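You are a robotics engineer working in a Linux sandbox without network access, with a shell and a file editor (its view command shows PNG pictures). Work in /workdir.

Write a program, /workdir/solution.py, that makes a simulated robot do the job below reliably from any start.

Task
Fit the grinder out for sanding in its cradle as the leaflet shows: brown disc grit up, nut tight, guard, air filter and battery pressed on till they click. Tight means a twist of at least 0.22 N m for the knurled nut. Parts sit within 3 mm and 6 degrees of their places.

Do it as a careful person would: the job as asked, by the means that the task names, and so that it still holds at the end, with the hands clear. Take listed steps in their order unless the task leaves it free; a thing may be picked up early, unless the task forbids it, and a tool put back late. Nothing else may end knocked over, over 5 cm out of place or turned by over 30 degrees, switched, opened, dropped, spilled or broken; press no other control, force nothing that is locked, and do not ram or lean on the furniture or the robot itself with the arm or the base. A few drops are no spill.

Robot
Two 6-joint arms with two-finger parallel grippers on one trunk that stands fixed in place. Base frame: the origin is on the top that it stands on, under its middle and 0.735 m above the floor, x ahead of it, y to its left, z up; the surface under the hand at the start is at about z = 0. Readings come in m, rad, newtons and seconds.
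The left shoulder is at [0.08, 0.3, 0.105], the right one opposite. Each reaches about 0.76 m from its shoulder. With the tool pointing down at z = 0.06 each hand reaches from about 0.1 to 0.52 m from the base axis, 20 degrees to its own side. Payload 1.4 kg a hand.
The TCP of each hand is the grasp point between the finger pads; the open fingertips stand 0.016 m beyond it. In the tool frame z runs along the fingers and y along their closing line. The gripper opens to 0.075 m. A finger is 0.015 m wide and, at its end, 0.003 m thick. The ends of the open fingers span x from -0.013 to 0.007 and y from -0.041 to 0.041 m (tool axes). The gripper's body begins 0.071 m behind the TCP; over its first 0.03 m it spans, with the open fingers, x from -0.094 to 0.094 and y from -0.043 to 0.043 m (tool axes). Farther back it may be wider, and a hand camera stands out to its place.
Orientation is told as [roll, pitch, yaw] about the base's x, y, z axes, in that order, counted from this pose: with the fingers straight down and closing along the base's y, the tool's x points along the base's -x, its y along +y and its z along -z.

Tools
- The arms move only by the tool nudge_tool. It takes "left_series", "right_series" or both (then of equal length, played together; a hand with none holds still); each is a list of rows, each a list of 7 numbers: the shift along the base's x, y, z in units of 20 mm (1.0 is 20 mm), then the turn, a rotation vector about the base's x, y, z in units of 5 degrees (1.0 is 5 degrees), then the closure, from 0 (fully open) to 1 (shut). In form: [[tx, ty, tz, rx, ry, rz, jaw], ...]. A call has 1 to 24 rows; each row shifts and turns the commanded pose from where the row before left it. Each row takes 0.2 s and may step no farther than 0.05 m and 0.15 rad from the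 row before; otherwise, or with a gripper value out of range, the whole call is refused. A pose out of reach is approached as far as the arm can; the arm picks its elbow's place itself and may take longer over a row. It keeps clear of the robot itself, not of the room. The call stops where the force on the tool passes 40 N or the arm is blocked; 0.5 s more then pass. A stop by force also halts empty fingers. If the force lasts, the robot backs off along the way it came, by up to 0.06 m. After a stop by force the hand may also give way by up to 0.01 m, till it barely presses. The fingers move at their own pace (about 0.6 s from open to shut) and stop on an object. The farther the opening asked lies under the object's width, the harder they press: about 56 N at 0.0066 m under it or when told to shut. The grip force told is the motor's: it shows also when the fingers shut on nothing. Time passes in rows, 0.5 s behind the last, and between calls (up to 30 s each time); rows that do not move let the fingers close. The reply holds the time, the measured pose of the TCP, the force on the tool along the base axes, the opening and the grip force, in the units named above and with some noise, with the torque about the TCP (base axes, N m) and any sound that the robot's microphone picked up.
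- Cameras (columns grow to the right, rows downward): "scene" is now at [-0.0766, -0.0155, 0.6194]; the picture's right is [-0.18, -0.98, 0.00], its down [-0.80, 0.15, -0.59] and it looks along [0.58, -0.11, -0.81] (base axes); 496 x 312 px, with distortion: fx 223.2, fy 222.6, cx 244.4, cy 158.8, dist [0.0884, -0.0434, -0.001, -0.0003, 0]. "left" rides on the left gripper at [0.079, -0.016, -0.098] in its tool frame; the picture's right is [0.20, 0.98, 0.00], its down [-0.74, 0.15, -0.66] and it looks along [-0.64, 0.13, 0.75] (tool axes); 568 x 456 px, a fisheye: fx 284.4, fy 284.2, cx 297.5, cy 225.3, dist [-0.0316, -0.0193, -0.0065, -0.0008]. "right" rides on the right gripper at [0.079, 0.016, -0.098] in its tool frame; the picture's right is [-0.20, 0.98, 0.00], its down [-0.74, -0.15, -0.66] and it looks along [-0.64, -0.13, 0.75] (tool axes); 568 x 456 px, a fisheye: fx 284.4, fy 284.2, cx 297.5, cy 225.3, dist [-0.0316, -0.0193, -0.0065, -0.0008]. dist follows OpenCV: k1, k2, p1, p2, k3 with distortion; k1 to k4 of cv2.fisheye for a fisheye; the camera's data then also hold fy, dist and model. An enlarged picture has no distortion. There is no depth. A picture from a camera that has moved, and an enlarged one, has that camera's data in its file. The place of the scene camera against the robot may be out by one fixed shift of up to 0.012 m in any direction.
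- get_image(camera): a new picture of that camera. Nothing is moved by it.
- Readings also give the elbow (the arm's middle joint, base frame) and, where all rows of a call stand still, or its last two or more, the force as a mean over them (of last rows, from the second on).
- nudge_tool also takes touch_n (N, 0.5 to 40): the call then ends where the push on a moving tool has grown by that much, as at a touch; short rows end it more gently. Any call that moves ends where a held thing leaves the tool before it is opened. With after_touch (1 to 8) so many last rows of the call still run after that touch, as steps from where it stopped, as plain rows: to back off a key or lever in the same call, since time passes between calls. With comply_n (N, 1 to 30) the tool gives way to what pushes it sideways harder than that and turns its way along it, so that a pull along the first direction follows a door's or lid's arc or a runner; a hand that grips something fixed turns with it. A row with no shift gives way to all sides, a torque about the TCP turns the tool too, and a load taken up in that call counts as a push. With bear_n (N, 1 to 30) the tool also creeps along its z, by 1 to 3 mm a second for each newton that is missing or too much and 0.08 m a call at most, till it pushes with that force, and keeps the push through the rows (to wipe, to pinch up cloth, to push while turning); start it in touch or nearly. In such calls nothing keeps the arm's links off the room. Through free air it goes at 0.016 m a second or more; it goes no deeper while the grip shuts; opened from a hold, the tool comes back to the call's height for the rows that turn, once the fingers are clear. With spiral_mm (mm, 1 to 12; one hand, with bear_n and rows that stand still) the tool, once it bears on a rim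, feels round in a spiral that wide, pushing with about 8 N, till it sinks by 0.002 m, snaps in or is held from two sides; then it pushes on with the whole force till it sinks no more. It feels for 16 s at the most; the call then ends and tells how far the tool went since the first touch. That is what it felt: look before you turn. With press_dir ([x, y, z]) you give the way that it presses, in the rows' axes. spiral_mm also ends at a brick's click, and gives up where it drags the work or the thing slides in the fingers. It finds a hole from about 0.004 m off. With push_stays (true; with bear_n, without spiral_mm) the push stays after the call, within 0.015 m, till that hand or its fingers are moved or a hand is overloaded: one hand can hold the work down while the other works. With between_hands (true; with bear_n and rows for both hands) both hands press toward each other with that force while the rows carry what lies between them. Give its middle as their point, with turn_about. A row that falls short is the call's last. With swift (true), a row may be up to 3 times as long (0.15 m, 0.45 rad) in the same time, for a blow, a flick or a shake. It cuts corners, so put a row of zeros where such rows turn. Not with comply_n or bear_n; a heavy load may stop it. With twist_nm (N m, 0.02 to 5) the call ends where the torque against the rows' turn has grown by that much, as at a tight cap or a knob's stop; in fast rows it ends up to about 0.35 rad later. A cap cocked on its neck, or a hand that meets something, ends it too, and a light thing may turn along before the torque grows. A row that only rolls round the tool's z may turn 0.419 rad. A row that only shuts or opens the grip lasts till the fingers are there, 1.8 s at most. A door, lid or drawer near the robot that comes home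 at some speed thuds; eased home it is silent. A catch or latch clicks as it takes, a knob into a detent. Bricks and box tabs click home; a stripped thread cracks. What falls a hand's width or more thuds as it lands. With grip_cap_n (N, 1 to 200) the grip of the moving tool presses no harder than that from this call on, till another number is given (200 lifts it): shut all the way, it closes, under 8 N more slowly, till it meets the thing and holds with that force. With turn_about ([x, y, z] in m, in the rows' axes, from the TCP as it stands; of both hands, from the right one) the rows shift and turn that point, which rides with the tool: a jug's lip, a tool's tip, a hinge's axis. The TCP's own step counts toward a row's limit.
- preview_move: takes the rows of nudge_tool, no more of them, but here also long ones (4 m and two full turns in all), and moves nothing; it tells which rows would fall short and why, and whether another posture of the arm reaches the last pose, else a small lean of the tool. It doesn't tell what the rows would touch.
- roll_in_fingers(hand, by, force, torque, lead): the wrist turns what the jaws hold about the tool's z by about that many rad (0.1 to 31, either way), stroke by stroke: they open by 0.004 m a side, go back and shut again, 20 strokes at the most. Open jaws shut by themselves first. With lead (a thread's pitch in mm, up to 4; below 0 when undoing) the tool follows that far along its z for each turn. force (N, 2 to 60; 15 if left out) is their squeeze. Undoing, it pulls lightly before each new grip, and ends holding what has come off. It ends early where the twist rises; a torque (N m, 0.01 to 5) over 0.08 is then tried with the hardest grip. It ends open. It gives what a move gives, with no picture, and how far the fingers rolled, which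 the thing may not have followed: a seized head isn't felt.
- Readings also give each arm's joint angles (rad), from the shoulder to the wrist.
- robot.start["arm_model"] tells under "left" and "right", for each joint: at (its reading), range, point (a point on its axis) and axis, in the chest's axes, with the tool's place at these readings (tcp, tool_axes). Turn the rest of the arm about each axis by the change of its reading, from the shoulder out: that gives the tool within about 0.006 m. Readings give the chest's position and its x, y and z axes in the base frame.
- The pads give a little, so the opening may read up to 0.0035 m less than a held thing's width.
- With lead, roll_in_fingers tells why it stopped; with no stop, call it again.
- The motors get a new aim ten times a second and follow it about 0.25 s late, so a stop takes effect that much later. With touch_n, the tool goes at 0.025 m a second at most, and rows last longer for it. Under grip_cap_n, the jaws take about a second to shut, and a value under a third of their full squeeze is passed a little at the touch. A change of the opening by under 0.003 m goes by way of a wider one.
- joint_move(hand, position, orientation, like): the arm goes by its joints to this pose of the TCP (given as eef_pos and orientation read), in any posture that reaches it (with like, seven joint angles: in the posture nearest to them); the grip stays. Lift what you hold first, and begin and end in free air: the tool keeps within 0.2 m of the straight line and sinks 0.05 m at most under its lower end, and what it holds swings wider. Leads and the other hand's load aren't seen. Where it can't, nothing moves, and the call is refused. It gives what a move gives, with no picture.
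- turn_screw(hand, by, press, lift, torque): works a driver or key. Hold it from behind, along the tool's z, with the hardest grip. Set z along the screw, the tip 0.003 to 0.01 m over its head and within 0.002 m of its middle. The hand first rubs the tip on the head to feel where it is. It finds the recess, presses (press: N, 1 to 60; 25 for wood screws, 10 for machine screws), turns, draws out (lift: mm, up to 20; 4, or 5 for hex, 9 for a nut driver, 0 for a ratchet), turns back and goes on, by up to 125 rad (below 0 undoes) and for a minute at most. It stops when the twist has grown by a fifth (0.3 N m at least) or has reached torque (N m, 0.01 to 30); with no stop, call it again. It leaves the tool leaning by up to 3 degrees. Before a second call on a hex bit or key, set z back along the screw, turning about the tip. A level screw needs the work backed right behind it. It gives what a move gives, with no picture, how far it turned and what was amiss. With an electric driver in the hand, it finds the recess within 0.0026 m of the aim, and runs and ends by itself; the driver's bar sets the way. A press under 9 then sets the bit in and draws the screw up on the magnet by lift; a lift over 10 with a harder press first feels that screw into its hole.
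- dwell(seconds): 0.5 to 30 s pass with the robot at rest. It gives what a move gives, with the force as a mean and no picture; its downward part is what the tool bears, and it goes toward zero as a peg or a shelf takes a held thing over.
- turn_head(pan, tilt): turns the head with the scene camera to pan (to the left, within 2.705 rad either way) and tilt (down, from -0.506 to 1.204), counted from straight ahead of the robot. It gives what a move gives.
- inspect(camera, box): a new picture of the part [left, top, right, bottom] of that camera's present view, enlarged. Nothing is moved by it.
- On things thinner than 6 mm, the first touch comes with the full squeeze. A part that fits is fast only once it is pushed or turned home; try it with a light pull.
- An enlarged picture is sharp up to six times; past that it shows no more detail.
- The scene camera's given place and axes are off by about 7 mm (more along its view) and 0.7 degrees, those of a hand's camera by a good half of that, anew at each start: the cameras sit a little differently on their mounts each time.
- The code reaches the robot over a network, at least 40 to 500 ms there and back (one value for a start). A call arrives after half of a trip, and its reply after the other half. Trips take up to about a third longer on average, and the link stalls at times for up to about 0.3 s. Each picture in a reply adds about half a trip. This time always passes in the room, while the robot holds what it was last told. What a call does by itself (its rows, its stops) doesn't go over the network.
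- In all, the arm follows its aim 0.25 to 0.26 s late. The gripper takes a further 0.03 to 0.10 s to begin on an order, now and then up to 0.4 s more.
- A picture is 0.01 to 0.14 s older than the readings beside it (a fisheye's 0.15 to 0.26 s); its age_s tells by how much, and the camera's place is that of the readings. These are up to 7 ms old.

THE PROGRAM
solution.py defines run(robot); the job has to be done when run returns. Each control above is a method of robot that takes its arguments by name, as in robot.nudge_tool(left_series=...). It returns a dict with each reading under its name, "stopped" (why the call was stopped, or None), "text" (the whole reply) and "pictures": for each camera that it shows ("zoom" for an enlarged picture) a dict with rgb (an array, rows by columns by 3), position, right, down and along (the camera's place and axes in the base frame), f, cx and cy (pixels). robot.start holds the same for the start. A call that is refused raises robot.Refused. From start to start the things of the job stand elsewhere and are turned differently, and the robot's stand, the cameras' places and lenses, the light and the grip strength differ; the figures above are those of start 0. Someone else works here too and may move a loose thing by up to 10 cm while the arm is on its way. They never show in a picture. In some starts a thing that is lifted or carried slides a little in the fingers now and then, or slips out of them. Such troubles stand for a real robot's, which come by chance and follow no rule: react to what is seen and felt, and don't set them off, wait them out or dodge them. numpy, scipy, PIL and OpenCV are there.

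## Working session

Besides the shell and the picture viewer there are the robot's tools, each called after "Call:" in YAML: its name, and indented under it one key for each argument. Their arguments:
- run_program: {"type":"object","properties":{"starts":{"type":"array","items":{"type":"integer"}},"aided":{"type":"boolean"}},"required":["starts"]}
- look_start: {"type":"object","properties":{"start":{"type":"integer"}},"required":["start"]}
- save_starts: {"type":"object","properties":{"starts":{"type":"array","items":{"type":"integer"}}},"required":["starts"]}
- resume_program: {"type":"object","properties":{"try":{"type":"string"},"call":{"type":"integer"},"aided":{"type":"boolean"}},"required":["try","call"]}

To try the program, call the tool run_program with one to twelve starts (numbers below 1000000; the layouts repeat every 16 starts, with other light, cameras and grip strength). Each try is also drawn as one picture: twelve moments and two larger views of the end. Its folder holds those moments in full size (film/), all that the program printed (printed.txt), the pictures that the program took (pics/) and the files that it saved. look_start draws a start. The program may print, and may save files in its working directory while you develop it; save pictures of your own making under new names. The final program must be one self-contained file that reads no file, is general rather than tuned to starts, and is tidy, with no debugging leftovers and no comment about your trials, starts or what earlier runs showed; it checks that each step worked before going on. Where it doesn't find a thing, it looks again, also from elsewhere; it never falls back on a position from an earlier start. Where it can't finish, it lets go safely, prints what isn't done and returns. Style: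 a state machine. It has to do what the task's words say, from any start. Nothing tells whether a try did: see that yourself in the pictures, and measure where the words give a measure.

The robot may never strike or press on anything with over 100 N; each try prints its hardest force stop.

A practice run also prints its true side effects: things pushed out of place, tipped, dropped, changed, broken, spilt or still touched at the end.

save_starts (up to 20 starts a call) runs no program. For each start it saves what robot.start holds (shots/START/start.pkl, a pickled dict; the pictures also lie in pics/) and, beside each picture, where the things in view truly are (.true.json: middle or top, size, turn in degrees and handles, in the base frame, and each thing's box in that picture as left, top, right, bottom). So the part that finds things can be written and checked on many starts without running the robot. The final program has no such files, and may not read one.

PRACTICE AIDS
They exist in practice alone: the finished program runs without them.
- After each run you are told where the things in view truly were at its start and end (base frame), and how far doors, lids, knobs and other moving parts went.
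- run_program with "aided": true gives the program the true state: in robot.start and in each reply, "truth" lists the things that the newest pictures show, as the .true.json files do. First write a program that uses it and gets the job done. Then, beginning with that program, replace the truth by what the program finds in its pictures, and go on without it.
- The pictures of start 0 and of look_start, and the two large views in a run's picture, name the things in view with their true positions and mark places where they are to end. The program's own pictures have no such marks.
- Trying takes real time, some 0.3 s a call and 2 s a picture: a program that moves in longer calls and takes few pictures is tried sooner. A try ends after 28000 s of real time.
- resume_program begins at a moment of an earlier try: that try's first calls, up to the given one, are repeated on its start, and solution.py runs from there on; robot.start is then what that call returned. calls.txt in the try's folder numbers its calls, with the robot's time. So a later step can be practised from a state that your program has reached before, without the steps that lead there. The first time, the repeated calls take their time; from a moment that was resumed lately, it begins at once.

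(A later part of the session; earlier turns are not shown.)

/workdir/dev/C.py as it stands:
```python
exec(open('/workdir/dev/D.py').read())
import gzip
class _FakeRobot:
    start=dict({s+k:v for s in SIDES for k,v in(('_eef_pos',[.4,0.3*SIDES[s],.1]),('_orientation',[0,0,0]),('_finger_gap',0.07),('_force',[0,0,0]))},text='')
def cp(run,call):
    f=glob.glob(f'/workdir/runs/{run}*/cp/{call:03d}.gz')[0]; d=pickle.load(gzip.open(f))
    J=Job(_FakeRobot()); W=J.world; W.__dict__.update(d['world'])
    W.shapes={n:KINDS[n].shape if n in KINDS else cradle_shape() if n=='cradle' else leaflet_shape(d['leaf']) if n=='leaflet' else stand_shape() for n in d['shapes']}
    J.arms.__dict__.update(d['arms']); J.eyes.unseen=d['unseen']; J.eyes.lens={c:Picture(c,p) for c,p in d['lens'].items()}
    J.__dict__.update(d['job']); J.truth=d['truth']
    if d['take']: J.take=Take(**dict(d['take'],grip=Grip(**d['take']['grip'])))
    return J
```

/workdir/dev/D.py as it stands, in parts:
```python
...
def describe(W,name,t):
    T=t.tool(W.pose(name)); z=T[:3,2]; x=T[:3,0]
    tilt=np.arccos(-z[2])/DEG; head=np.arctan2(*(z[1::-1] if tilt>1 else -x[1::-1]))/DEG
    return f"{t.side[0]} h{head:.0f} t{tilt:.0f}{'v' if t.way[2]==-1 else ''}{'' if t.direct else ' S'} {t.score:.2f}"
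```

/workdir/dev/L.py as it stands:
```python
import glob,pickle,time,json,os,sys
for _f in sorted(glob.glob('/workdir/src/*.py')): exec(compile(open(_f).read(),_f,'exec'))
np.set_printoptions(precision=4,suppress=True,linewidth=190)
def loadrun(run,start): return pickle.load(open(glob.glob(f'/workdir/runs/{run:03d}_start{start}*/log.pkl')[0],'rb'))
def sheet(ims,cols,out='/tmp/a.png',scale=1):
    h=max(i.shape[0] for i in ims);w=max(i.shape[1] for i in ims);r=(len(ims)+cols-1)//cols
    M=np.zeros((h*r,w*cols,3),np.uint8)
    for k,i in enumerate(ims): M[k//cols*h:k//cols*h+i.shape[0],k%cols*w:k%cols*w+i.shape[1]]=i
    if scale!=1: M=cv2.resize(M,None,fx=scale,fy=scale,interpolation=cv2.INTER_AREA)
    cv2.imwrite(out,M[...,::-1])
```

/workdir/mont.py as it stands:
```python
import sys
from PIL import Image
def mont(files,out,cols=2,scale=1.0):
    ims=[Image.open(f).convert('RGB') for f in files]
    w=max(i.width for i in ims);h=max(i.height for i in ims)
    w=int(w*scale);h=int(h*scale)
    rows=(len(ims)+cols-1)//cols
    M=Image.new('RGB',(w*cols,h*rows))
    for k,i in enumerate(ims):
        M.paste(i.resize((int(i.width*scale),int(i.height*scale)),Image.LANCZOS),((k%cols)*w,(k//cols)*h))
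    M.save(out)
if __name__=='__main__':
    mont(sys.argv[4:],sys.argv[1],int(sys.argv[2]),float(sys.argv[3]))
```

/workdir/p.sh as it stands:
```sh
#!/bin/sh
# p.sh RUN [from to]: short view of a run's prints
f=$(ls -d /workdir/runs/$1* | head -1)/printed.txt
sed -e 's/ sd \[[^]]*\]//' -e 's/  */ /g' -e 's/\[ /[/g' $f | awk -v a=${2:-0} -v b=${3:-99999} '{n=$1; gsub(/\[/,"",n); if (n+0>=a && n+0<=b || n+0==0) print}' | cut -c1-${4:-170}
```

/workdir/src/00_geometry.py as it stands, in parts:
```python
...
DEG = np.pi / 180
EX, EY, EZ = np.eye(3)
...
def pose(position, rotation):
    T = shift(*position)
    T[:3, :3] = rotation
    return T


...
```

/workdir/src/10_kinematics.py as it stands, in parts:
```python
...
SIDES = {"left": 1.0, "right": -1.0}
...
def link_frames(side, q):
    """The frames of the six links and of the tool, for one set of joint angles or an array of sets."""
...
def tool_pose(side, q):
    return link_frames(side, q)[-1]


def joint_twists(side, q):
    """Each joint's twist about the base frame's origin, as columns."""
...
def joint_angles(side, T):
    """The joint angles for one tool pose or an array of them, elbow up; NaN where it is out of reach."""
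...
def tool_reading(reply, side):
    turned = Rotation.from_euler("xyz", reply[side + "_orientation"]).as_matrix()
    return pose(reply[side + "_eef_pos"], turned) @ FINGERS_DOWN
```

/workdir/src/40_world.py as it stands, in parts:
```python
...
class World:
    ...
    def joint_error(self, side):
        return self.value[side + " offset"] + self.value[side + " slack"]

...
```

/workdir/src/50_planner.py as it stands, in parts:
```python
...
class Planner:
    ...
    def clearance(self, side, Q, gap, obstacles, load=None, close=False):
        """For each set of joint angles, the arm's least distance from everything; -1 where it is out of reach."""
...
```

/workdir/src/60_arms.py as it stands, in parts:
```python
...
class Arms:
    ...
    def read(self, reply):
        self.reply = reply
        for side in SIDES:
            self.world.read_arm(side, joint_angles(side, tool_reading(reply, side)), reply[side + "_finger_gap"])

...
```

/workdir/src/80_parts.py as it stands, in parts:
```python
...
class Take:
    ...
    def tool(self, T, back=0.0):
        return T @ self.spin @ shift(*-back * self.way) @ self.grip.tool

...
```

```bash
cd /workdir && ./p.sh 024 0 200 190 | grep -v "track\|observe" | cut -c1-175 | head -90
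```

```text
[0 0s] == survey ['guard'] left TRUE [256. -306. 27.] z0 tilt 0 yaw 89.0 gap 74.9 F [-0.4 -0.2 0.3]
[10 27s] == find ['guard'] left TRUE [256. -306. 27.] z0 tilt 0 yaw 89.0 gap 74.9 F [0.2 -1.3 -2.7]
[10 27s] == approach ['guard'] left TRUE [256. -306. 27.] z0 tilt 0 yaw 89.0 gap 74.9 F [0.2 -1.3 -2.7]
[12 48s] == close_in ['guard'] right TRUE [256. -306. 27.] z0 tilt 0 yaw 89.0 gap 23.8 F [0.7 -1.7 1.4]
[15 55s] take right direct 0.43 miss [-0.7 0.2 2.8]
[15 55s] == grasp ['guard'] right TRUE [256. -306. 27.] z0 tilt 0 yaw 89.0 gap 23.8 F [-0.6 1.4 2.6]
[16 56s] == lift ['guard'] right TRUE [257. -306. 28.] z-2 tilt 2 yaw 89.0 gap 3.8 F [-0.6 2. 3.1]
[18 60s] == carry ['guard'] right TRUE [253. -309. 84.] z54 tilt 3 yaw 89.0 gap 3.8 F [-0.6 0.3 -4. ]
[18 60s] == set_aside ['guard'] right TRUE [253. -309. 84.] z54 tilt 3 yaw 89.0 gap 3.8 F [-0.6 0.3 -4. ]
[25 94s] == approach ['guard'] right TRUE [189. -9. 27.] z0 tilt 0 yaw -81.0 gap 17.7 F [-0.7 1.1 -3.2]
[27 105s] == close_in ['guard'] right TRUE [189. -9. 27.] z0 tilt 0 yaw -81.0 gap 23.5 F [0.2 -0.5 1.9]
[30 110s] take right direct 0.90 miss [0.2 1. 2.5]
[30 110s] == grasp ['guard'] right TRUE [189. -9. 27.] z0 tilt 0 yaw -81.0 gap 23.5 F [-1.3 0.1 2.9]
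[31 111s] == lift ['guard'] right TRUE [185. -9. 28.] z-3 tilt 4 yaw -79.0 gap 3.1 F [-0.6 -0.3 3.8]
[33 115s] == carry ['guard'] right TRUE [182. -14. 77.] z46 tilt 4 yaw -79.0 gap 3.1 F [-0.4 0.8 -4.2]
[37 124s] seat off [-1.4 -1.1 83.9] lean 1.7 yaw 1.1 TRUE [358. 79. 216.] z187 tilt 2 yaw -88.0 gap 2.9 F [-6. -5.8 -6.1]
[37 124s] == align ['guard'] right off [-1.4 -1.1 83.9] lean 1.7 yaw 1.1 TRUE [358. 79. 216.] z187 tilt 2 yaw -88.0 gap 2.9 F [-6. -5.8 -6.1]
[42 136s] seat off [-1.6 -0.5 22.4] lean 1.4 yaw 0.6 TRUE [360. 80. 153.] z125 tilt 1 yaw -89.0 gap 2.9 F [5. 5.9 2.8]
[47 148s] seat off [0.2 -0.5 18.8] lean 0.1 yaw 0.1 TRUE [359. 77. 151.] z123 tilt 0 yaw -89.0 gap 2.9 F [6. 7.5 2.4]
[47 148s] == insert ['guard'] right off [0.2 -0.5 18.8] lean 0.1 yaw 0.1 TRUE [359. 77. 151.] z123 tilt 0 yaw -89.0 gap 2.9 F [6. 7.5 2.4]
[50 155s] seat off [-0.7 0.5 10.9] lean 0.4 yaw 0.1 TRUE [361. 79. 142.] z115 tilt 0 yaw -89.0 gap 2.9 F [4.6 5.2 2.5]
[53 162s] seat off [-0.9 -0.3 2.2] lean 0.2 yaw -0.4 TRUE [360. 79. 134.] z106 tilt 0 yaw -90.0 gap 2.9 F [6.9 5.6 2.5]
[53 162s] == press ['guard'] right off [-0.9 -0.3 2.2] lean 0.2 yaw -0.4 TRUE [360. 79. 134.] z106 tilt 0 yaw -90.0 gap 2.9 F [6.9 5.6 2.5]
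[55 165s] PLAY None ['heard: snap']
[56 168s] == release ['guard'] right off [-0.1 -0.2 0.1] lean 0.2 yaw -0.5 TRUE [360. 79. 132.] z104 tilt 0 yaw -90.0 gap 2.9 F [5.5 5.4 1. ]
[58 174s] == verify ['guard'] right off [-0.1 -0.2 0.1] lean 0.2 yaw -0.5 TRUE [360. 79. 132.] z105 tilt 0 yaw -90.0 gap 17.3 F [-1.4 -1.5 -2.9]
[60 180s] on_seat ('scene', 0.1049) True off [-0.2 -0.1 0.5] lean 0.2 yaw -0.3 TRUE [360. 79. 132.] z105 tilt 0 yaw -90.0 gap 17.3 F [0.6 0.5 -2.6]
[60 180s] verified
[60 180s] == find ['flange'] right TRUE [346. 186. 4.] z0 tilt 0 yaw -5.0 gap 17.3 F [0.6 0.5 -2.6]
[60 180s] == approach ['flange'] right TRUE [346. 186. 4.] z0 tilt 0 yaw -5.0 gap 17.3 F [0.6 0.5 -2.6]
[62 201s] == close_in ['flange'] left TRUE [346. 186. 4.] z0 tilt 0 yaw -5.0 gap 0.0 F [1.5 1.1 2.5]
[65 210s] take left shift -0.27 miss [-1.4 3.2 -4.4]
[65 210s] == drag ['flange'] left TRUE [346. 186. 4.] z0 tilt 0 yaw -5.0 gap 0.0 F [-1.1 -1.7 9.2]
[74 262s] == approach ['flange'] left TRUE [398. 182. 4.] z0 tilt 0 yaw -10.0 gap 0.0 F [-0.6 -0.7 -4.1]
[76 269s] SETBACK the steel flange is no longer where it was
Setback: the steel flange is no longer where it was.
[76 269s] == take_stock ['flange'] left TRUE [398. 182. 4.] z0 tilt 0 yaw -10.0 gap 53.9 F [3. -0.7 2.3]
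[78 275s] == find ['flange'] left TRUE [398. 182. 4.] z0 tilt 0 yaw -10.0 gap 58.7 F [0.3 -1.2 -3.4]
[80 282s] == approach ['flange'] left TRUE [398. 182. 4.] z0 tilt 0 yaw -10.0 gap 58.7 F [2. -0.6 -4.7]
[82 303s] == close_in ['flange'] left TRUE [398. 182. 4.] z0 tilt 0 yaw -10.0 gap 0.0 F [-7.7 4. -2.2]
[85 312s] take left shift -0.29 miss [-1.7 3.4 -3.5]
[85 312s] == drag ['flange'] left TRUE [398. 182. 4.] z0 tilt 0 yaw -10.0 gap 0.0 F [2.2 -1.3 5. ]
[90 333s] == approach ['flange'] left TRUE [412. 179. 4.] z0 tilt 0 yaw -11.0 gap 0.0 F [0.9 -0.5 -2.9]
[92 340s] SETBACK the steel flange is no longer where it was
Setback: the steel flange is no longer where it was.
[92 340s] == take_stock ['flange'] left TRUE [412. 179. 4.] z0 tilt 0 yaw -11.0 gap 53.7 F [7.6 -0.7 0.7]
[94 344s] == find ['flange'] left TRUE [412. 179. 4.] z0 tilt 0 yaw -11.0 gap 58.5 F [0. 0.8 -3.8]
[96 350s] == approach ['flange'] left TRUE [412. 179. 4.] z0 tilt 0 yaw -11.0 gap 58.5 F [1.4 -0.4 0.4]
[98 369s] == close_in ['flange'] left TRUE [412. 179. 4.] z0 tilt 0 yaw -11.0 gap 0.0 F [-0.3 0.4 2. ]
[101 377s] take left shift -0.22 miss [-0. 3.3 -4.2]
[101 377s] == drag ['flange'] left TRUE [412. 179. 4.] z0 tilt 0 yaw -11.0 gap 0.0 F [5.1 -3.7 11.7]
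[107 407s] == approach ['flange'] left TRUE [466. 171. 4.] z0 tilt 0 yaw -15.0 gap 0.0 F [0.3 -0.7 -3.7]
[109 414s] == close_in ['flange'] left TRUE [466. 171. 4.] z0 tilt 0 yaw -15.0 gap 54.1 F [5.4 -0.7 1.6]
[112 423s] take left direct 0.77 miss [-1.7 1.2 -1.2]
[112 423s] == grasp ['flange'] left TRUE [466. 171. 4.] z0 tilt 0 yaw -15.0 gap 54.1 F [-0.4 -1.2 1.4]
[113 425s] == lift ['flange'] left TRUE [467. 173. 4.] z0 tilt 0 yaw -15.0 gap 36.9 F [-2.3 -0.3 3.3]
[115 432s] == carry ['flange'] left TRUE [462. 175. 52.] z48 tilt 1 yaw -15.0 gap 36.9 F [0.3 -0.5 -3.7]
[118 444s] seat off [-1. 1.4 65.6] lean 0.3 yaw 45.2 TRUE [359. 92. 196.] z192 tilt 1 yaw -43.0 gap 36.9 F [5.7 -2.2 2.6]
[118 444s] == align ['flange'] left off [-1. 1.4 65.6] lean 0.3 yaw 45.2 TRUE [359. 92. 196.] z192 tilt 1 yaw -43.0 gap 36.9 F [5.7 -2.2 2.6]
[121 454s] seat off [0.8 -1.6 52. ] lean 5.3 yaw 45.1 TRUE [358. 89. 183.] z178 tilt 1 yaw -43.0 gap 36.9 F [5.5 -2.3 3.6]
[125 471s] seat off [-0.1 0.2 41.4] lean 3.2 yaw 45.7 TRUE [359. 90. 171.] z165 tilt 5 yaw -43.0 gap 36.9 F [4.2 -2.3 3.8]
[125 471s] == insert ['flange'] left off [-0.1 0.2 41.4] lean 3.2 yaw 45.7 TRUE [359. 90. 171.] z165 tilt 5 yaw -43.0 gap 36.9 F [4.2 -2.3 3.8]
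[128 480s] seat off [-0.1 -2.6 37.2] lean 2.1 yaw 45.5 TRUE [357. 90. 168.] z162 tilt 3 yaw -44.0 gap 36.9 F [-4.9 3. -1.1]
[131 493s] seat off [-0.1 0.4 27.5] lean 0.3 yaw 45.7 TRUE [360. 90. 158.] z152 tilt 6 yaw -44.0 gap 36.9 F [6.3 -2.4 2.2]
[134 504s] seat off [0.3 0.6 3.2] lean 4.0 yaw 45.4 TRUE [360. 90. 133.] z127 tilt 6 yaw -45.0 gap 36.9 F [3.4 -4. 2.4]
[134 504s] == release ['flange'] left off [0.3 0.6 3.2] lean 4.0 yaw 45.4 TRUE [360. 90. 133.] z127 tilt 6 yaw -45.0 gap 36.9 F [3.4 -4. 2.4]
[137 512s] == verify ['flange'] left off [0.3 0.6 3.2] lean 4.0 yaw 45.4 TRUE [360. 90. 130.] z126 tilt 0 yaw -44.0 gap 51.0 F [-3.9 4.7 -4.6]
[139 518s] on_seat ('scene', 0.1258) True off [-0.1 0.2 0.1] lean 1.9 yaw 45.0 TRUE [360. 90. 130.] z126 tilt 0 yaw -44.0 gap 51.0 F [1. -0.5 -2.4]
[139 518s] verified
[139 518s] == find ['pad'] left TRUE [280. 240. 69.] z60 tilt 0 yaw -90.0 gap 51.0 F [1. -0.5 -2.4]
[139 518s] == approach ['pad'] left TRUE [280. 240. 69.] z60 tilt 0 yaw -90.0 gap 51.0 F [1. -0.5 -2.4]
[142 531s] == close_in ['pad'] left TRUE [280. 240. 69.] z60 tilt 0 yaw -90.0 gap 39.7 F [1.5 0.9 2.5]
[146 543s] take left direct 0.60 miss [0.5 4.9 1.7]
[146 543s] == grasp ['pad'] left TRUE [280. 240. 69.] z60 tilt 0 yaw -90.0 gap 39.7 F [-2.3 3.3 3.1]
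[149 552s] == lift ['pad'] left TRUE [283. 243. 79.] z38 tilt 35 yaw -89.0 gap 8.5 F [2.4 -2. -4.9]
[151 560s] == carry ['pad'] left TRUE [281. 245. 122.] z81 tilt 38 yaw -89.0 gap 8.6 F [-0.2 -2.3 -4.3]
[154 571s] seat off [-3.8 6.8 54.7] lean 1.6 yaw -13.6 TRUE [366. 93. 198.] z187 tilt 2 yaw -130.0 gap 8.6 F [-0.5 1.4 3.3]
[154 571s] == align ['pad'] left off [-3.8 6.8 54.7] lean 1.6 yaw -13.6 TRUE [366. 93. 198.] z187 tilt 2 yaw -130.0 gap 8.6 F [-0.5 1.4 3.3]
[157 581s] seat off [0.6 -1. 43.4] lean 0.3 yaw -14.5 TRUE [358. 89. 187.] z177 tilt 1 yaw -132.0 gap 8.6 F [0.1 2.4 2.5]
[159 588s] seat off [0.8 1. 34.6] lean 0.7 yaw -13.8 TRUE [359. 90. 178.] z168 tilt 1 yaw -132.0 gap 8.6 F [0.8 1.4 1.2]
[159 588s] == insert ['pad'] left off [0.8 1. 34.6] lean 0.7 yaw -13.8 TRUE [359. 90. 178.] z168 tilt 1 yaw -132.0 gap 8.6 F [0.8 1.4 1.2]
[162 597s] seat off [0.1 -0.4 27.2] lean 1.6 yaw -15.8 TRUE [359. 90. 170.] z160 tilt 1 yaw -134.0 gap 8.6 F [0.6 -1.9 3.3]
[165 610s] seat off [-0.5 0.4 21.7] lean 0.2 yaw -15.2 TRUE [360. 90. 165.] z154 tilt 1 yaw -133.0 gap 8.5 F [3.9 -2.2 -2.4]
[168 623s] seat off [-0.5 -0.1 3.7] lean 0.4 yaw -14.7 TRUE [360. 91. 146.] z136 tilt 1 yaw -132.0 gap 8.5 F [-0.3 0.6 2.2]
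[168 623s] == release ['pad'] left off [-0.5 -0.1 3.7] lean 0.4 yaw -14.7 TRUE [360. 91. 146.] z136 tilt 1 yaw -132.0 gap 8.5 F [-0.3 0.6 2.2]
[171 632s] == verify ['pad'] left off [-0.5 -0.1 3.7] lean 0.4 yaw -14.7 TRUE [360. 91. 143.] z134 tilt 0 yaw -130.0 gap 22.4 F [5. -1.6 -1.2]
[174 639s] on_seat ('scene', 0.1338) True off [-0.7 -0.1 -0. ] lean 0.5 yaw -14.9 TRUE [360. 91. 143.] z134 tilt 0 yaw -130.0 gap 22.4 F [-1.6 -1.9 -6.5]
[174 639s] verified
[174 639s] == find ['disc'] left TRUE [436. 217. 42.] z-9 tilt 56 yaw -30.0 gap 22.4 F [-1.6 -1.9 -6.5]
[174 639s] == approach ['disc'] left TRUE [436. 217. 42.] z-9 tilt 56 yaw -30.0 gap 22.4 F [-1.6 -1.9 -6.5]
```

```bash
cd /workdir && cat > /tmp/f.py <<'E'
exec(open('/workdir/dev/L.py').read())
L=loadrun(int(sys.argv[1]),int(sys.argv[2])); last={}
for i,(n,k,d) in enumerate(L):
    for t in d.get('truth') or []:
        if any(w in t['name'] for w in sys.argv[3].split(',')):
            v=(tuple(t['centre']),t.get('tilt'),t['yaw'])
            if last.get(t['name'])!=v: print(i,n,t['name'],v)
            last[t['name']]=v
E
python3 /tmp/f.py 24 7 brown | head -30; python3 /tmp/f.py 24 7 flange | head -24;  grep -n "heard" runs/024_start7/printed.txt
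```

```text
0 start brown sanding disc ((0.42, 0.24, 0.061), 0, -90.0)
66 nudge_tool brown sanding disc ((0.42, 0.242, 0.061), 0, -83.0)
67 nudge_tool brown sanding disc ((0.42, 0.242, 0.061), 0, -58.0)
86 nudge_tool brown sanding disc ((0.42, 0.242, 0.061), 0, -50.0)
91 nudge_tool brown sanding disc ((0.418, 0.241, 0.061), 0, -44.0)
110 nudge_tool brown sanding disc ((0.42, 0.24, 0.068), 29, -47.0)
112 nudge_tool brown sanding disc ((0.436, 0.217, 0.042), 56, -30.0)
0 start steel flange ((0.346, 0.186, 0.004), 0, -5.0)
66 nudge_tool steel flange ((0.355, 0.188, 0.004), 0, -6.0)
67 nudge_tool steel flange ((0.38, 0.188, 0.004), 0, -8.0)
68 nudge_tool steel flange ((0.393, 0.185, 0.004), 0, -10.0)
69 nudge_tool steel flange ((0.398, 0.182, 0.004), 0, -10.0)
86 nudge_tool steel flange ((0.412, 0.179, 0.004), 0, -11.0)
103 nudge_tool steel flange ((0.419, 0.177, 0.005), 3, -10.0)
104 nudge_tool steel flange ((0.437, 0.177, 0.004), 0, -12.0)
105 nudge_tool steel flange ((0.466, 0.171, 0.004), 0, -15.0)
113 nudge_tool steel flange ((0.467, 0.173, 0.004), 0, -15.0)
114 nudge_tool steel flange ((0.463, 0.175, 0.052), 1, -15.0)
115 inspect steel flange ((0.462, 0.175, 0.052), 1, -15.0)
116 nudge_tool steel flange ((0.359, 0.092, 0.196), 1, -42.0)
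118 inspect steel flange ((0.359, 0.092, 0.196), 1, -43.0)
119 nudge_tool steel flange ((0.358, 0.089, 0.182), 1, -43.0)
120 inspect steel flange ((0.358, 0.089, 0.183), 1, -43.0)
122 nudge_tool steel flange ((0.358, 0.088, 0.173), 5, -43.0)
123 nudge_tool steel flange ((0.36, 0.092, 0.174), 5, -43.0)
124 nudge_tool steel flange ((0.359, 0.09, 0.171), 5, -43.0)
126 nudge_tool steel flange ((0.357, 0.09, 0.168), 3, -44.0)
129 nudge_tool steel flange ((0.36, 0.09, 0.158), 6, -44.0)
132 nudge_tool steel flange ((0.36, 0.09, 0.133), 6, -45.0)
135 nudge_tool steel flange ((0.36, 0.09, 0.13), 0, -44.0)
169 nudge_tool steel flange ((0.36, 0.089, 0.13), 0, -44.0)
69:[ 55  165s]   PLAY None ['heard: snap']
```

View /workdir/runs/024_start7/film.png

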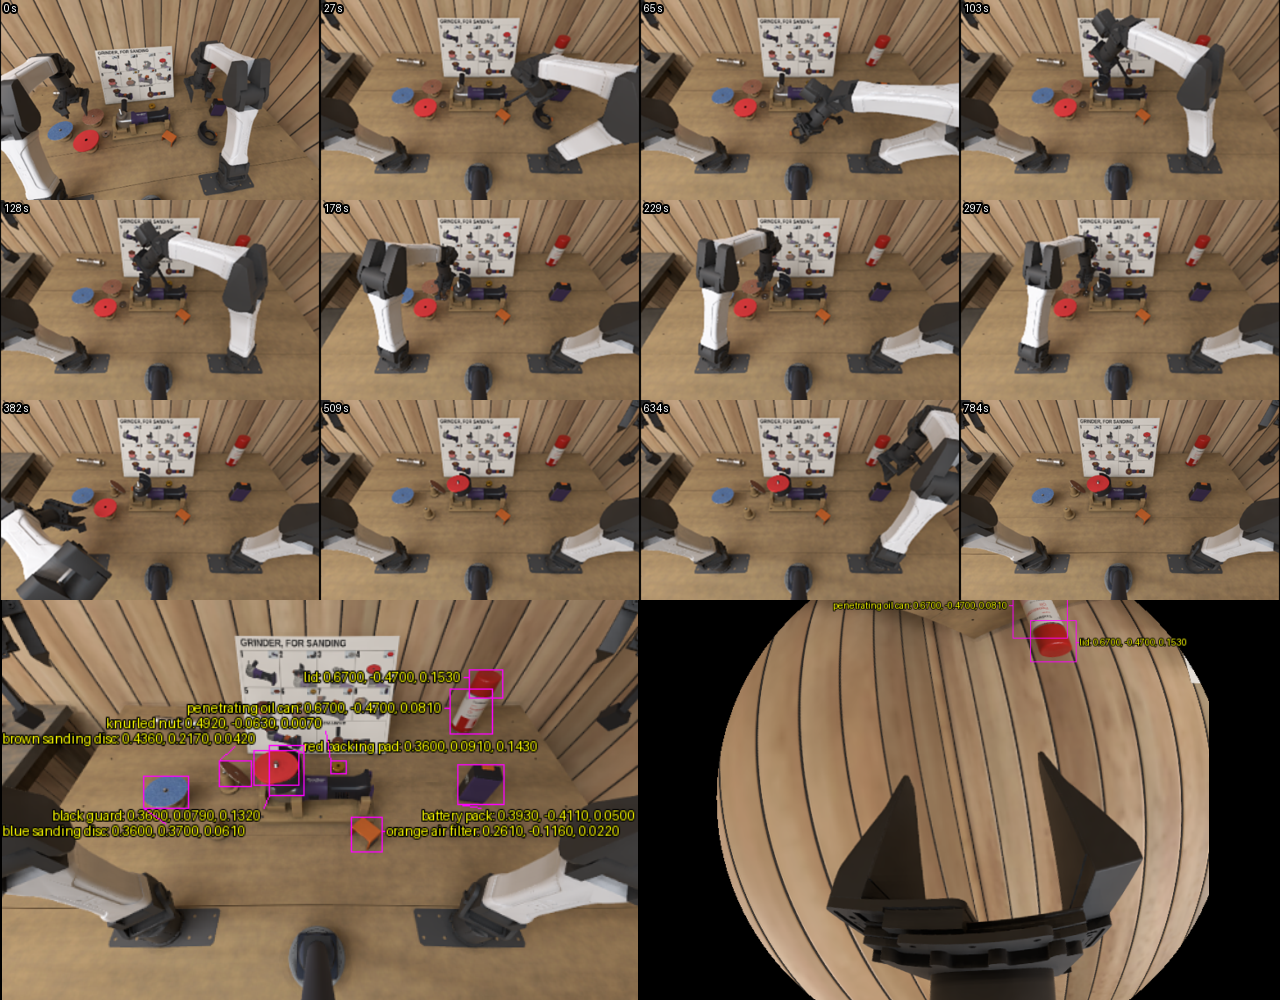

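```bash
cd /workdir && cat > /tmp/g.py <<'E'
exec(open('/workdir/dev/C.py').read())
L=loadrun(24,7); J=cp('024',109); W=J.world; t=J.take; name='flange'
print(describe(W,name,t), W.pose('disc')[:3,3], W.pose('flange')[:3,3],W.pose('grinder')[:3,3])
obs=[(W.shapes['disc'],W.pose('disc'))]
for back in (0.055,0.04,0.028,0.015,0):
    T=t.tool(W.pose(name),back); print(back,T[:3,3],J.planner.clearance('left',joint_angles('left',T)[None],t.grip.opening,obs,close=True))
for i in (108,110,112):
    d=L[i][2]; q=joint_angles('left',tool_reading(d,'left'))+W.joint_error('left'); T=tool_pose('left',q); print(i,T[:3,3],J.planner.clearance('left',q[None],t.grip.opening,obs,close=True),d['left_finger_gap'])
J=cp('024',112); W=J.world; print(W.pose('disc')[:3,3], W.pose('flange')[:3,3],W.pose('grinder')[:3,3],W.pose('left')[:3,3])
E
python3 /tmp/g.py; ./p.sh 024 107 112; python3 mont.py /tmp/a.png 2 1 runs/024_start7/ov/109.jpg runs/024_start7/ov/111.jpg
```

```text
l h-15 t25 0.77 [0.4225 0.2428 0.0602] [ 0.4715  0.1728 -0.0003] [0.3637 0.0913 0.0003]
0.055 [0.4444 0.1803 0.0664] [-0.0035]
0.04 [0.4505 0.1786 0.0528] [-0.0051]
0.028 [0.4554 0.1772 0.0419] [-0.01]
0.015 [0.4608 0.1758 0.0301] [-0.0165]
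0 [0.4669 0.1741 0.0165] [-0.0225]
108 [0.4681 0.1719 0.0618] [0.0211] 0.0541
110 [0.4561 0.1782 0.0397] [-0.0099] 0.0541
112 [0.4682 0.1775 0.0196] [-0.0209] 0.0541
[0.4223 0.2429 0.0602] [ 0.4698  0.1753 -0.0002] [0.3635 0.0914 0.0003] [0.4666 0.1776 0.0184]
[0 0s] == survey ['guard'] left TRUE [256. -306. 27.] z0 tilt 0 yaw 89.0 gap 74.9 F [-0.4 -0.2 0.3]
[0 1s] observe left left q0.86 n102 d [-3.3 1. 2. ] [-0.2 -0. -0. ]
[0 1s] observe right right q0.85 n102 d [-0.9 0.5 3.4] [0.3 -0. -0.1]
Setback: the steel flange is no longer where it was.
Setback: the steel flange is no longer where it was.
[107 407s] == approach ['flange'] left TRUE [466. 171. 4.] z0 tilt 0 yaw -15.0 gap 0.0 F [0.3 -0.7 -3.7]
[109 413s] observe left disc q0.82 n78 d [-1. -0.5 0.7] [0. -0. 0.]
[109 414s] observe left flange q0.17 n109 d [0. 0. 0.] [0. 0. 0.]
[109 414s] track left flange q0.75 n106 d [-23.4 11.6 0.1] [-0. -0.1 0.4]
[109 414s] == close_in ['flange'] left TRUE [466. 171. 4.] z0 tilt 0 yaw -15.0 gap 54.1 F [5.4 -0.7 1.6]
[111 419s] track left flange q0.76 n109 d [0.2 2. 2.1] [-0.1 -0.5 -1.2]
[112 423s] take left direct 0.77 miss [-1.7 1.2 -1.2]
[112 423s] == grasp ['flange'] left TRUE [466. 171. 4.] z0 tilt 0 yaw -15.0 gap 54.1 F [-0.4 -1.2 1.4]
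Setback: the brown disc is no longer where it was.
Setback: the disc was not found.
Setback: the disc was not found.
Setback: the disc was not found.
Setback: the disc was not found.
Setback: the disc was not found.
Setback: the disc was not found.
Setback: the disc was not found.
Setback: the disc was not found.
Not done: brown disc, knurled nut, air filter, battery.
```

View /tmp/a.png

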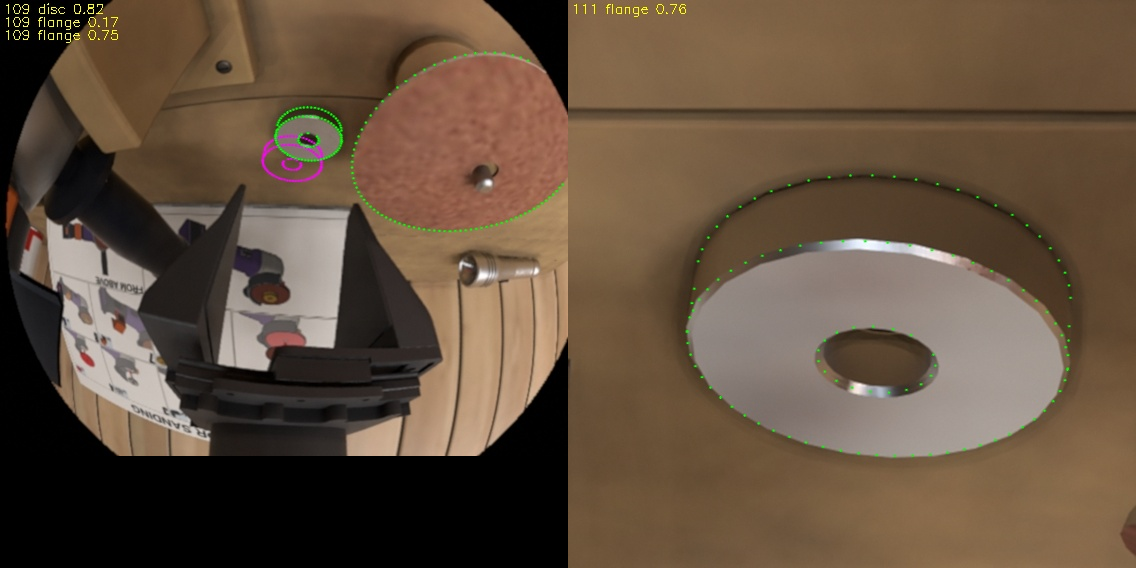

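```bash
cd /workdir && cat > dev/J.py <<'E'
exec(open('/workdir/dev/L.py').read())
def moves(L):
    aim={s:tool_reading(L[0][2],s) for s in SIDES}; q0={s:joint_angles(s,aim[s]) for s in SIDES}; out=[]
    for i,(n,k,d) in enumerate(L):
        if n!='nudge_tool': continue
        for s in SIDES:
            if s+'_series' not in k: continue
            A=[joint_angles(s,aim[s])]
            for r in k[s+'_series']:
                r=np.array(r); aim[s]=pose(aim[s][:3,3]+r[:3]*0.02,Rotation.from_rotvec(r[3:6]*5*DEG).as_matrix()@aim[s][:3,:3]); A.append(joint_angles(s,aim[s]))
            q=joint_angles(s,tool_reading(d,s))
            if d['stopped']: aim[s]=tool_reading(d,s)
            else: out.append(dict(i=i,s=s,A=np.array(A),q=q,q0=q0[s],gap=d[s+'_finger_gap'],F=np.array(d[s+'_force']),gf=d[s+'_gripper_force']))
            q0[s]=q
    return out
def grav(s,q):
    F=link_frames(s,q); J=joint_twists(s,q); o=[]
    for P in (F[2][:3,3],F[3][:3,3],F[5][:3,3],F[6][:3,3]): o.append(np.r_[EZ,np.cross(P,EZ)]@J)
    return np.array(o)
E
cat > /tmp/h.py <<'E'
exec(open('/workdir/dev/J.py').read())
M=moves(loadrun(int(sys.argv[1]),int(sys.argv[2])))
for s in SIDES:
  for j in range(6):
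    X=[];Y=[];I=[];V=[]
    for m in M:
        if m['s']!=s or len(m['A'])<5: continue
        a=m['A'][:,j]; dq=m['q'][j]-m['q0'][j]; last=a[-1]-a[-5]
        if abs(dq)<0.02 or last*dq<=0 or (np.diff(a)*np.sign(dq)).min()<-0.003: continue
        g=grav(s,m['q'])[:,j]; X.append([np.sign(dq),1,*(g[[0,1,3]] if j==1 else g[[1,3]] if j==2 else g[[3]] if j>2 else [])]); Y.append(a[-1]-m['q'][j]); I.append(m['i']); V.append(last)
    X=np.array(X);Y=np.array(Y)*1000; w=np.ones(len(Y))
    for _ in range(6): c=np.linalg.lstsq(X*w[:,None],Y*w,rcond=None)[0]; r=Y-X@c; w=1/np.sqrt(1+(r/3)**2)
    V=np.abs(V); slow=V<np.median(V); sr=r*X[:,0]
    print(s,j+1,len(Y),'fric %.1f const %.1f'%tuple(c[:2]),c[2:].round(0),'mad %.1f sd %.1f'%(np.median(abs(r))*1.48,r.std()),'slow %.1f fast %.1f'%(np.median(sr[slow]),np.median(sr[~slow])))
E
python3 /tmp/h.py 24 7; python3 /tmp/h.py 22 2 2>/dev/null | head -0
```

```text
left 1 57 fric 9.2 const -6.6 [] mad 3.4 sd 5.0 slow -0.9 fast 0.5
left 2 62 fric 16.4 const 57.9 [-188.   66.  163.] mad 6.3 sd 8.8 slow 2.1 fast -1.5
left 3 75 fric 16.7 const 24.7 [80.  1.] mad 8.2 sd 10.3 slow 3.2 fast -1.4
left 4 87 fric 18.1 const -10.9 [2.] mad 7.8 sd 16.9 slow -1.1 fast 0.1
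left 5 57 fric 19.2 const -2.2 [67.] mad 5.1 sd 8.4 slow -3.1 fast 0.6
left 6 59 fric 17.5 const -8.0 [1.] mad 6.4 sd 7.6 slow -3.9 fast 2.7
right 1 39 fric 5.8 const 1.2 [] mad 3.8 sd 4.3 slow -0.0 fast -0.8
right 2 43 fric 19.2 const 61.7 [-216.  143.   93.] mad 5.9 sd 6.4 slow 0.3 fast -0.2
right 3 47 fric 16.1 const 26.0 [74. 53.] mad 8.8 sd 8.1 slow -1.1 fast 2.3
right 4 48 fric 15.0 const 1.2 [11.] mad 7.3 sd 7.1 slow -0.1 fast -0.2
right 5 32 fric 16.3 const 0.9 [115.] mad 3.2 sd 5.3 slow -0.7 fast 0.8
right 6 39 fric 19.1 const 7.0 [-1645.] mad 5.2 sd 6.8 slow -3.7 fast 1.0
```

```bash
cd /workdir && cat > /tmp/h.py <<'E'
exec(open('/workdir/dev/J.py').read())
M=moves(loadrun(int(sys.argv[1]),int(sys.argv[2])))
f=lambda v:' '.join('%4.0f'%x for x in v*1000)
for m in M:
    if int(sys.argv[3])<=m['i']<=int(sys.argv[4]):
        A=m['A']; print('%3d %s n%2d  dA %s | last3 %s | dq %s | e %s'%(m['i'],m['s'][0],len(A)-1,f(A[-1]-A[0]),f(A[-1]-A[max(-4,-len(A))]),f(m['q']-m['q0']),f(A[-1]-m['q'])))
E
python3 /tmp/h.py 24 7 61 73;  python3 /tmp/h.py 24 7 108 133
```

```text
 61 l n20  dA  894  270  810 -260   10  145 | last3   16   18  116 -121    0    2 | dq  886  252  779 -256   -1  128 | e    3   17   14  -20   13    7
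 63 l n 7  dA  -27    7   92 -129   13   20 | last3   -2    4   33  -48    5    8 | dq  -13    8   94 -138   10   19 | e  -11   17   12  -12   16    9
 65 l n15  dA   -5   40   81 -114   10   24 | last3   -0    7   11  -18   -0   -0 | dq   -8   26   65  -85   15   26 | e   -9   30   28  -41   11    7
 66 l n24  dA   -0   93 -151   55   10  -84 | last3   26   14  -18    5   22   35 | dq  -11   86 -105   60  -17  -81 | e    2   38  -18  -45   38    4
 67 l n24  dA   48  111 -147   72  114   29 | last3    4   14  -19   12    5    1 | dq   43  113 -149   58  133   22 | e    8   36  -15  -31   19   11
 68 l n24  dA  -36  108 -161  111  -73  -68 | last3   -1   13  -20   15   -6   -3 | dq  -18  111 -160  108  -31  -49 | e  -10   33  -17  -28  -23   -8
 69 l n24  dA  -12  106 -163  120  -31  -15 | last3   -2   13  -20   15   -3   -2 | dq  -12  111 -170  116  -35  -14 | e  -10   28  -10  -24  -19   -8
 70 l n24  dA  -27  103 -164  112  -26   43 | last3   -4   13  -21    8    1   10 | dq  -29  113 -166   86  -30   24 | e   -7   18   -8    2  -14   10
 71 l n24  dA  -51  -24    4 -121  -71  -22 | last3   -5  -11   18  -24   -9  -10 | dq  -45   16  -28  -79  -76    6 | e  -13  -22   24  -40   -9  -18
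 72 l n19  dA   15   -6   35 -175   -6 -161 | last3    8   38   -6  -19   12  -16 | dq   -3  -44   61 -186  -28 -162 | e    6   15   -2  -29   13  -17
 73 l n 7  dA   -3  -39  -48   91    0   -5 | last3    0   -2  -10   13    0    0 | dq    0   -2  -34   53    5   -6 | e    3  -22  -16    9    8  -17
108 l n12  dA   69 -222  424 -427  117  126 | last3   -0   -2  124 -123    0   -0 | dq   53 -234  389 -395   95  102 | e    5  -23   27  -33   16    8
110 l n 9  dA  -27  -49  156 -127  -40  -33 | last3   -2  -13   41  -35   -3   -1 | dq  -10  -43  155 -130  -13  -11 | e  -12  -30   28  -30  -11  -13
112 l n14  dA   -8   99   13  -92  -12  -27 | last3   -0   14   -1  -13   -0   -0 | dq   -8   50   21  -94  -11  -26 | e  -12   19   21  -28  -12  -15
113 l n 1  dA    0    0    0    0    0    0 | last3    0    0    0    0    0    0 | dq   -0    1   -1    0   -1   -0 | e  -11   19   22  -28  -11  -14
114 l n10  dA   -3 -105 -174  240   -3   -7 | last3    0  -10  -37   47    0    0 | dq   -2  -55 -131  201    0   -6 | e  -13  -32  -22   11  -14  -16
116 l n14  dA  319 -195 -285  514  -73 -179 | last3  101  -67   29   38  -24  -58 | dq  299 -193 -332  519  -73 -176 | e    8  -34   26    5  -14  -19
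119 l n13  dA    2  -19   81  -99   -5    0 | last3    0   -3   14  -11   -1    0 | dq   10  -21   82  -66    2   -2 | e    1  -31   25  -28  -20  -17
122 l n18  dA    2 -102  181 -170    2   -9 | last3    2   -3   12  -10   -5   -6 | dq    3  -98  174 -166    2   -5 | e   -0  -35   31  -32  -20  -21
123 l n12  dA   -9   -3    7   -3   -6   -1 | last3    2   -3   12  -10   -5   -6 | dq  -15   -4    2   -0   -9   -8 | e    6  -35   36  -35  -17  -14
124 l n12  dA    6    0    5   -3    3    7 | last3    2   -3   12  -10   -5   -6 | dq    9    2    5   -4    8   12 | e    3  -37   35  -34  -21  -19
126 l n 9  dA    0   83  -52   64   -4  -11 | last3    0   13   -5    7   -1   -3 | dq    2   29  -26   35   -6   -6 | e    1   16   10   -5  -19  -23
129 l n22  dA    6  -83  104 -109   12   -9 | last3   18  -41   41   -0   -1   -2 | dq    4  -41   93  -96   12  -18 | e    3  -26   20  -18  -20  -14
132 l n17  dA  -25  -21  125 -117  -13  -16 | last3   -1   -1   14  -13   -2   -2 | dq  -10  -14  117 -110  -11  -13 | e  -11  -32   29  -26  -22  -17
```

```bash
cd /workdir; ls; ls src dev; wc -l src/*.py
```

```text
__pycache__
build.sh
dev
ed.py
go.py
mont.py
p.sh
pics
runs
shots
solution.py
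src
start0
dev:
C.py
D.py
J.py
L.py
armfit.py
ba.py
dim.json
e1.py
e2.py
e3.py
e4.py
e5.py
fingerfit.py
fit.py
kin.py
kin0.py
lib0.py
lib1.py
models.py
off.py
shape.py
st46.pkl
tail.py
tail0.py
top.py
x1.py

src:
00_geometry.py
10_kinematics.py
20_shapes.py
30_vision.py
40_world.py
50_planner.py
60_arms.py
70_eyes.py
80_parts.py
90_job.py
    99 src/00_geometry.py
    79 src/10_kinematics.py
   353 src/20_shapes.py
   188 src/30_vision.py
   177 src/40_world.py
   160 src/50_planner.py
   124 src/60_arms.py
   255 src/70_eyes.py
   260 src/80_parts.py
   445 src/90_job.py
  2140 total
```

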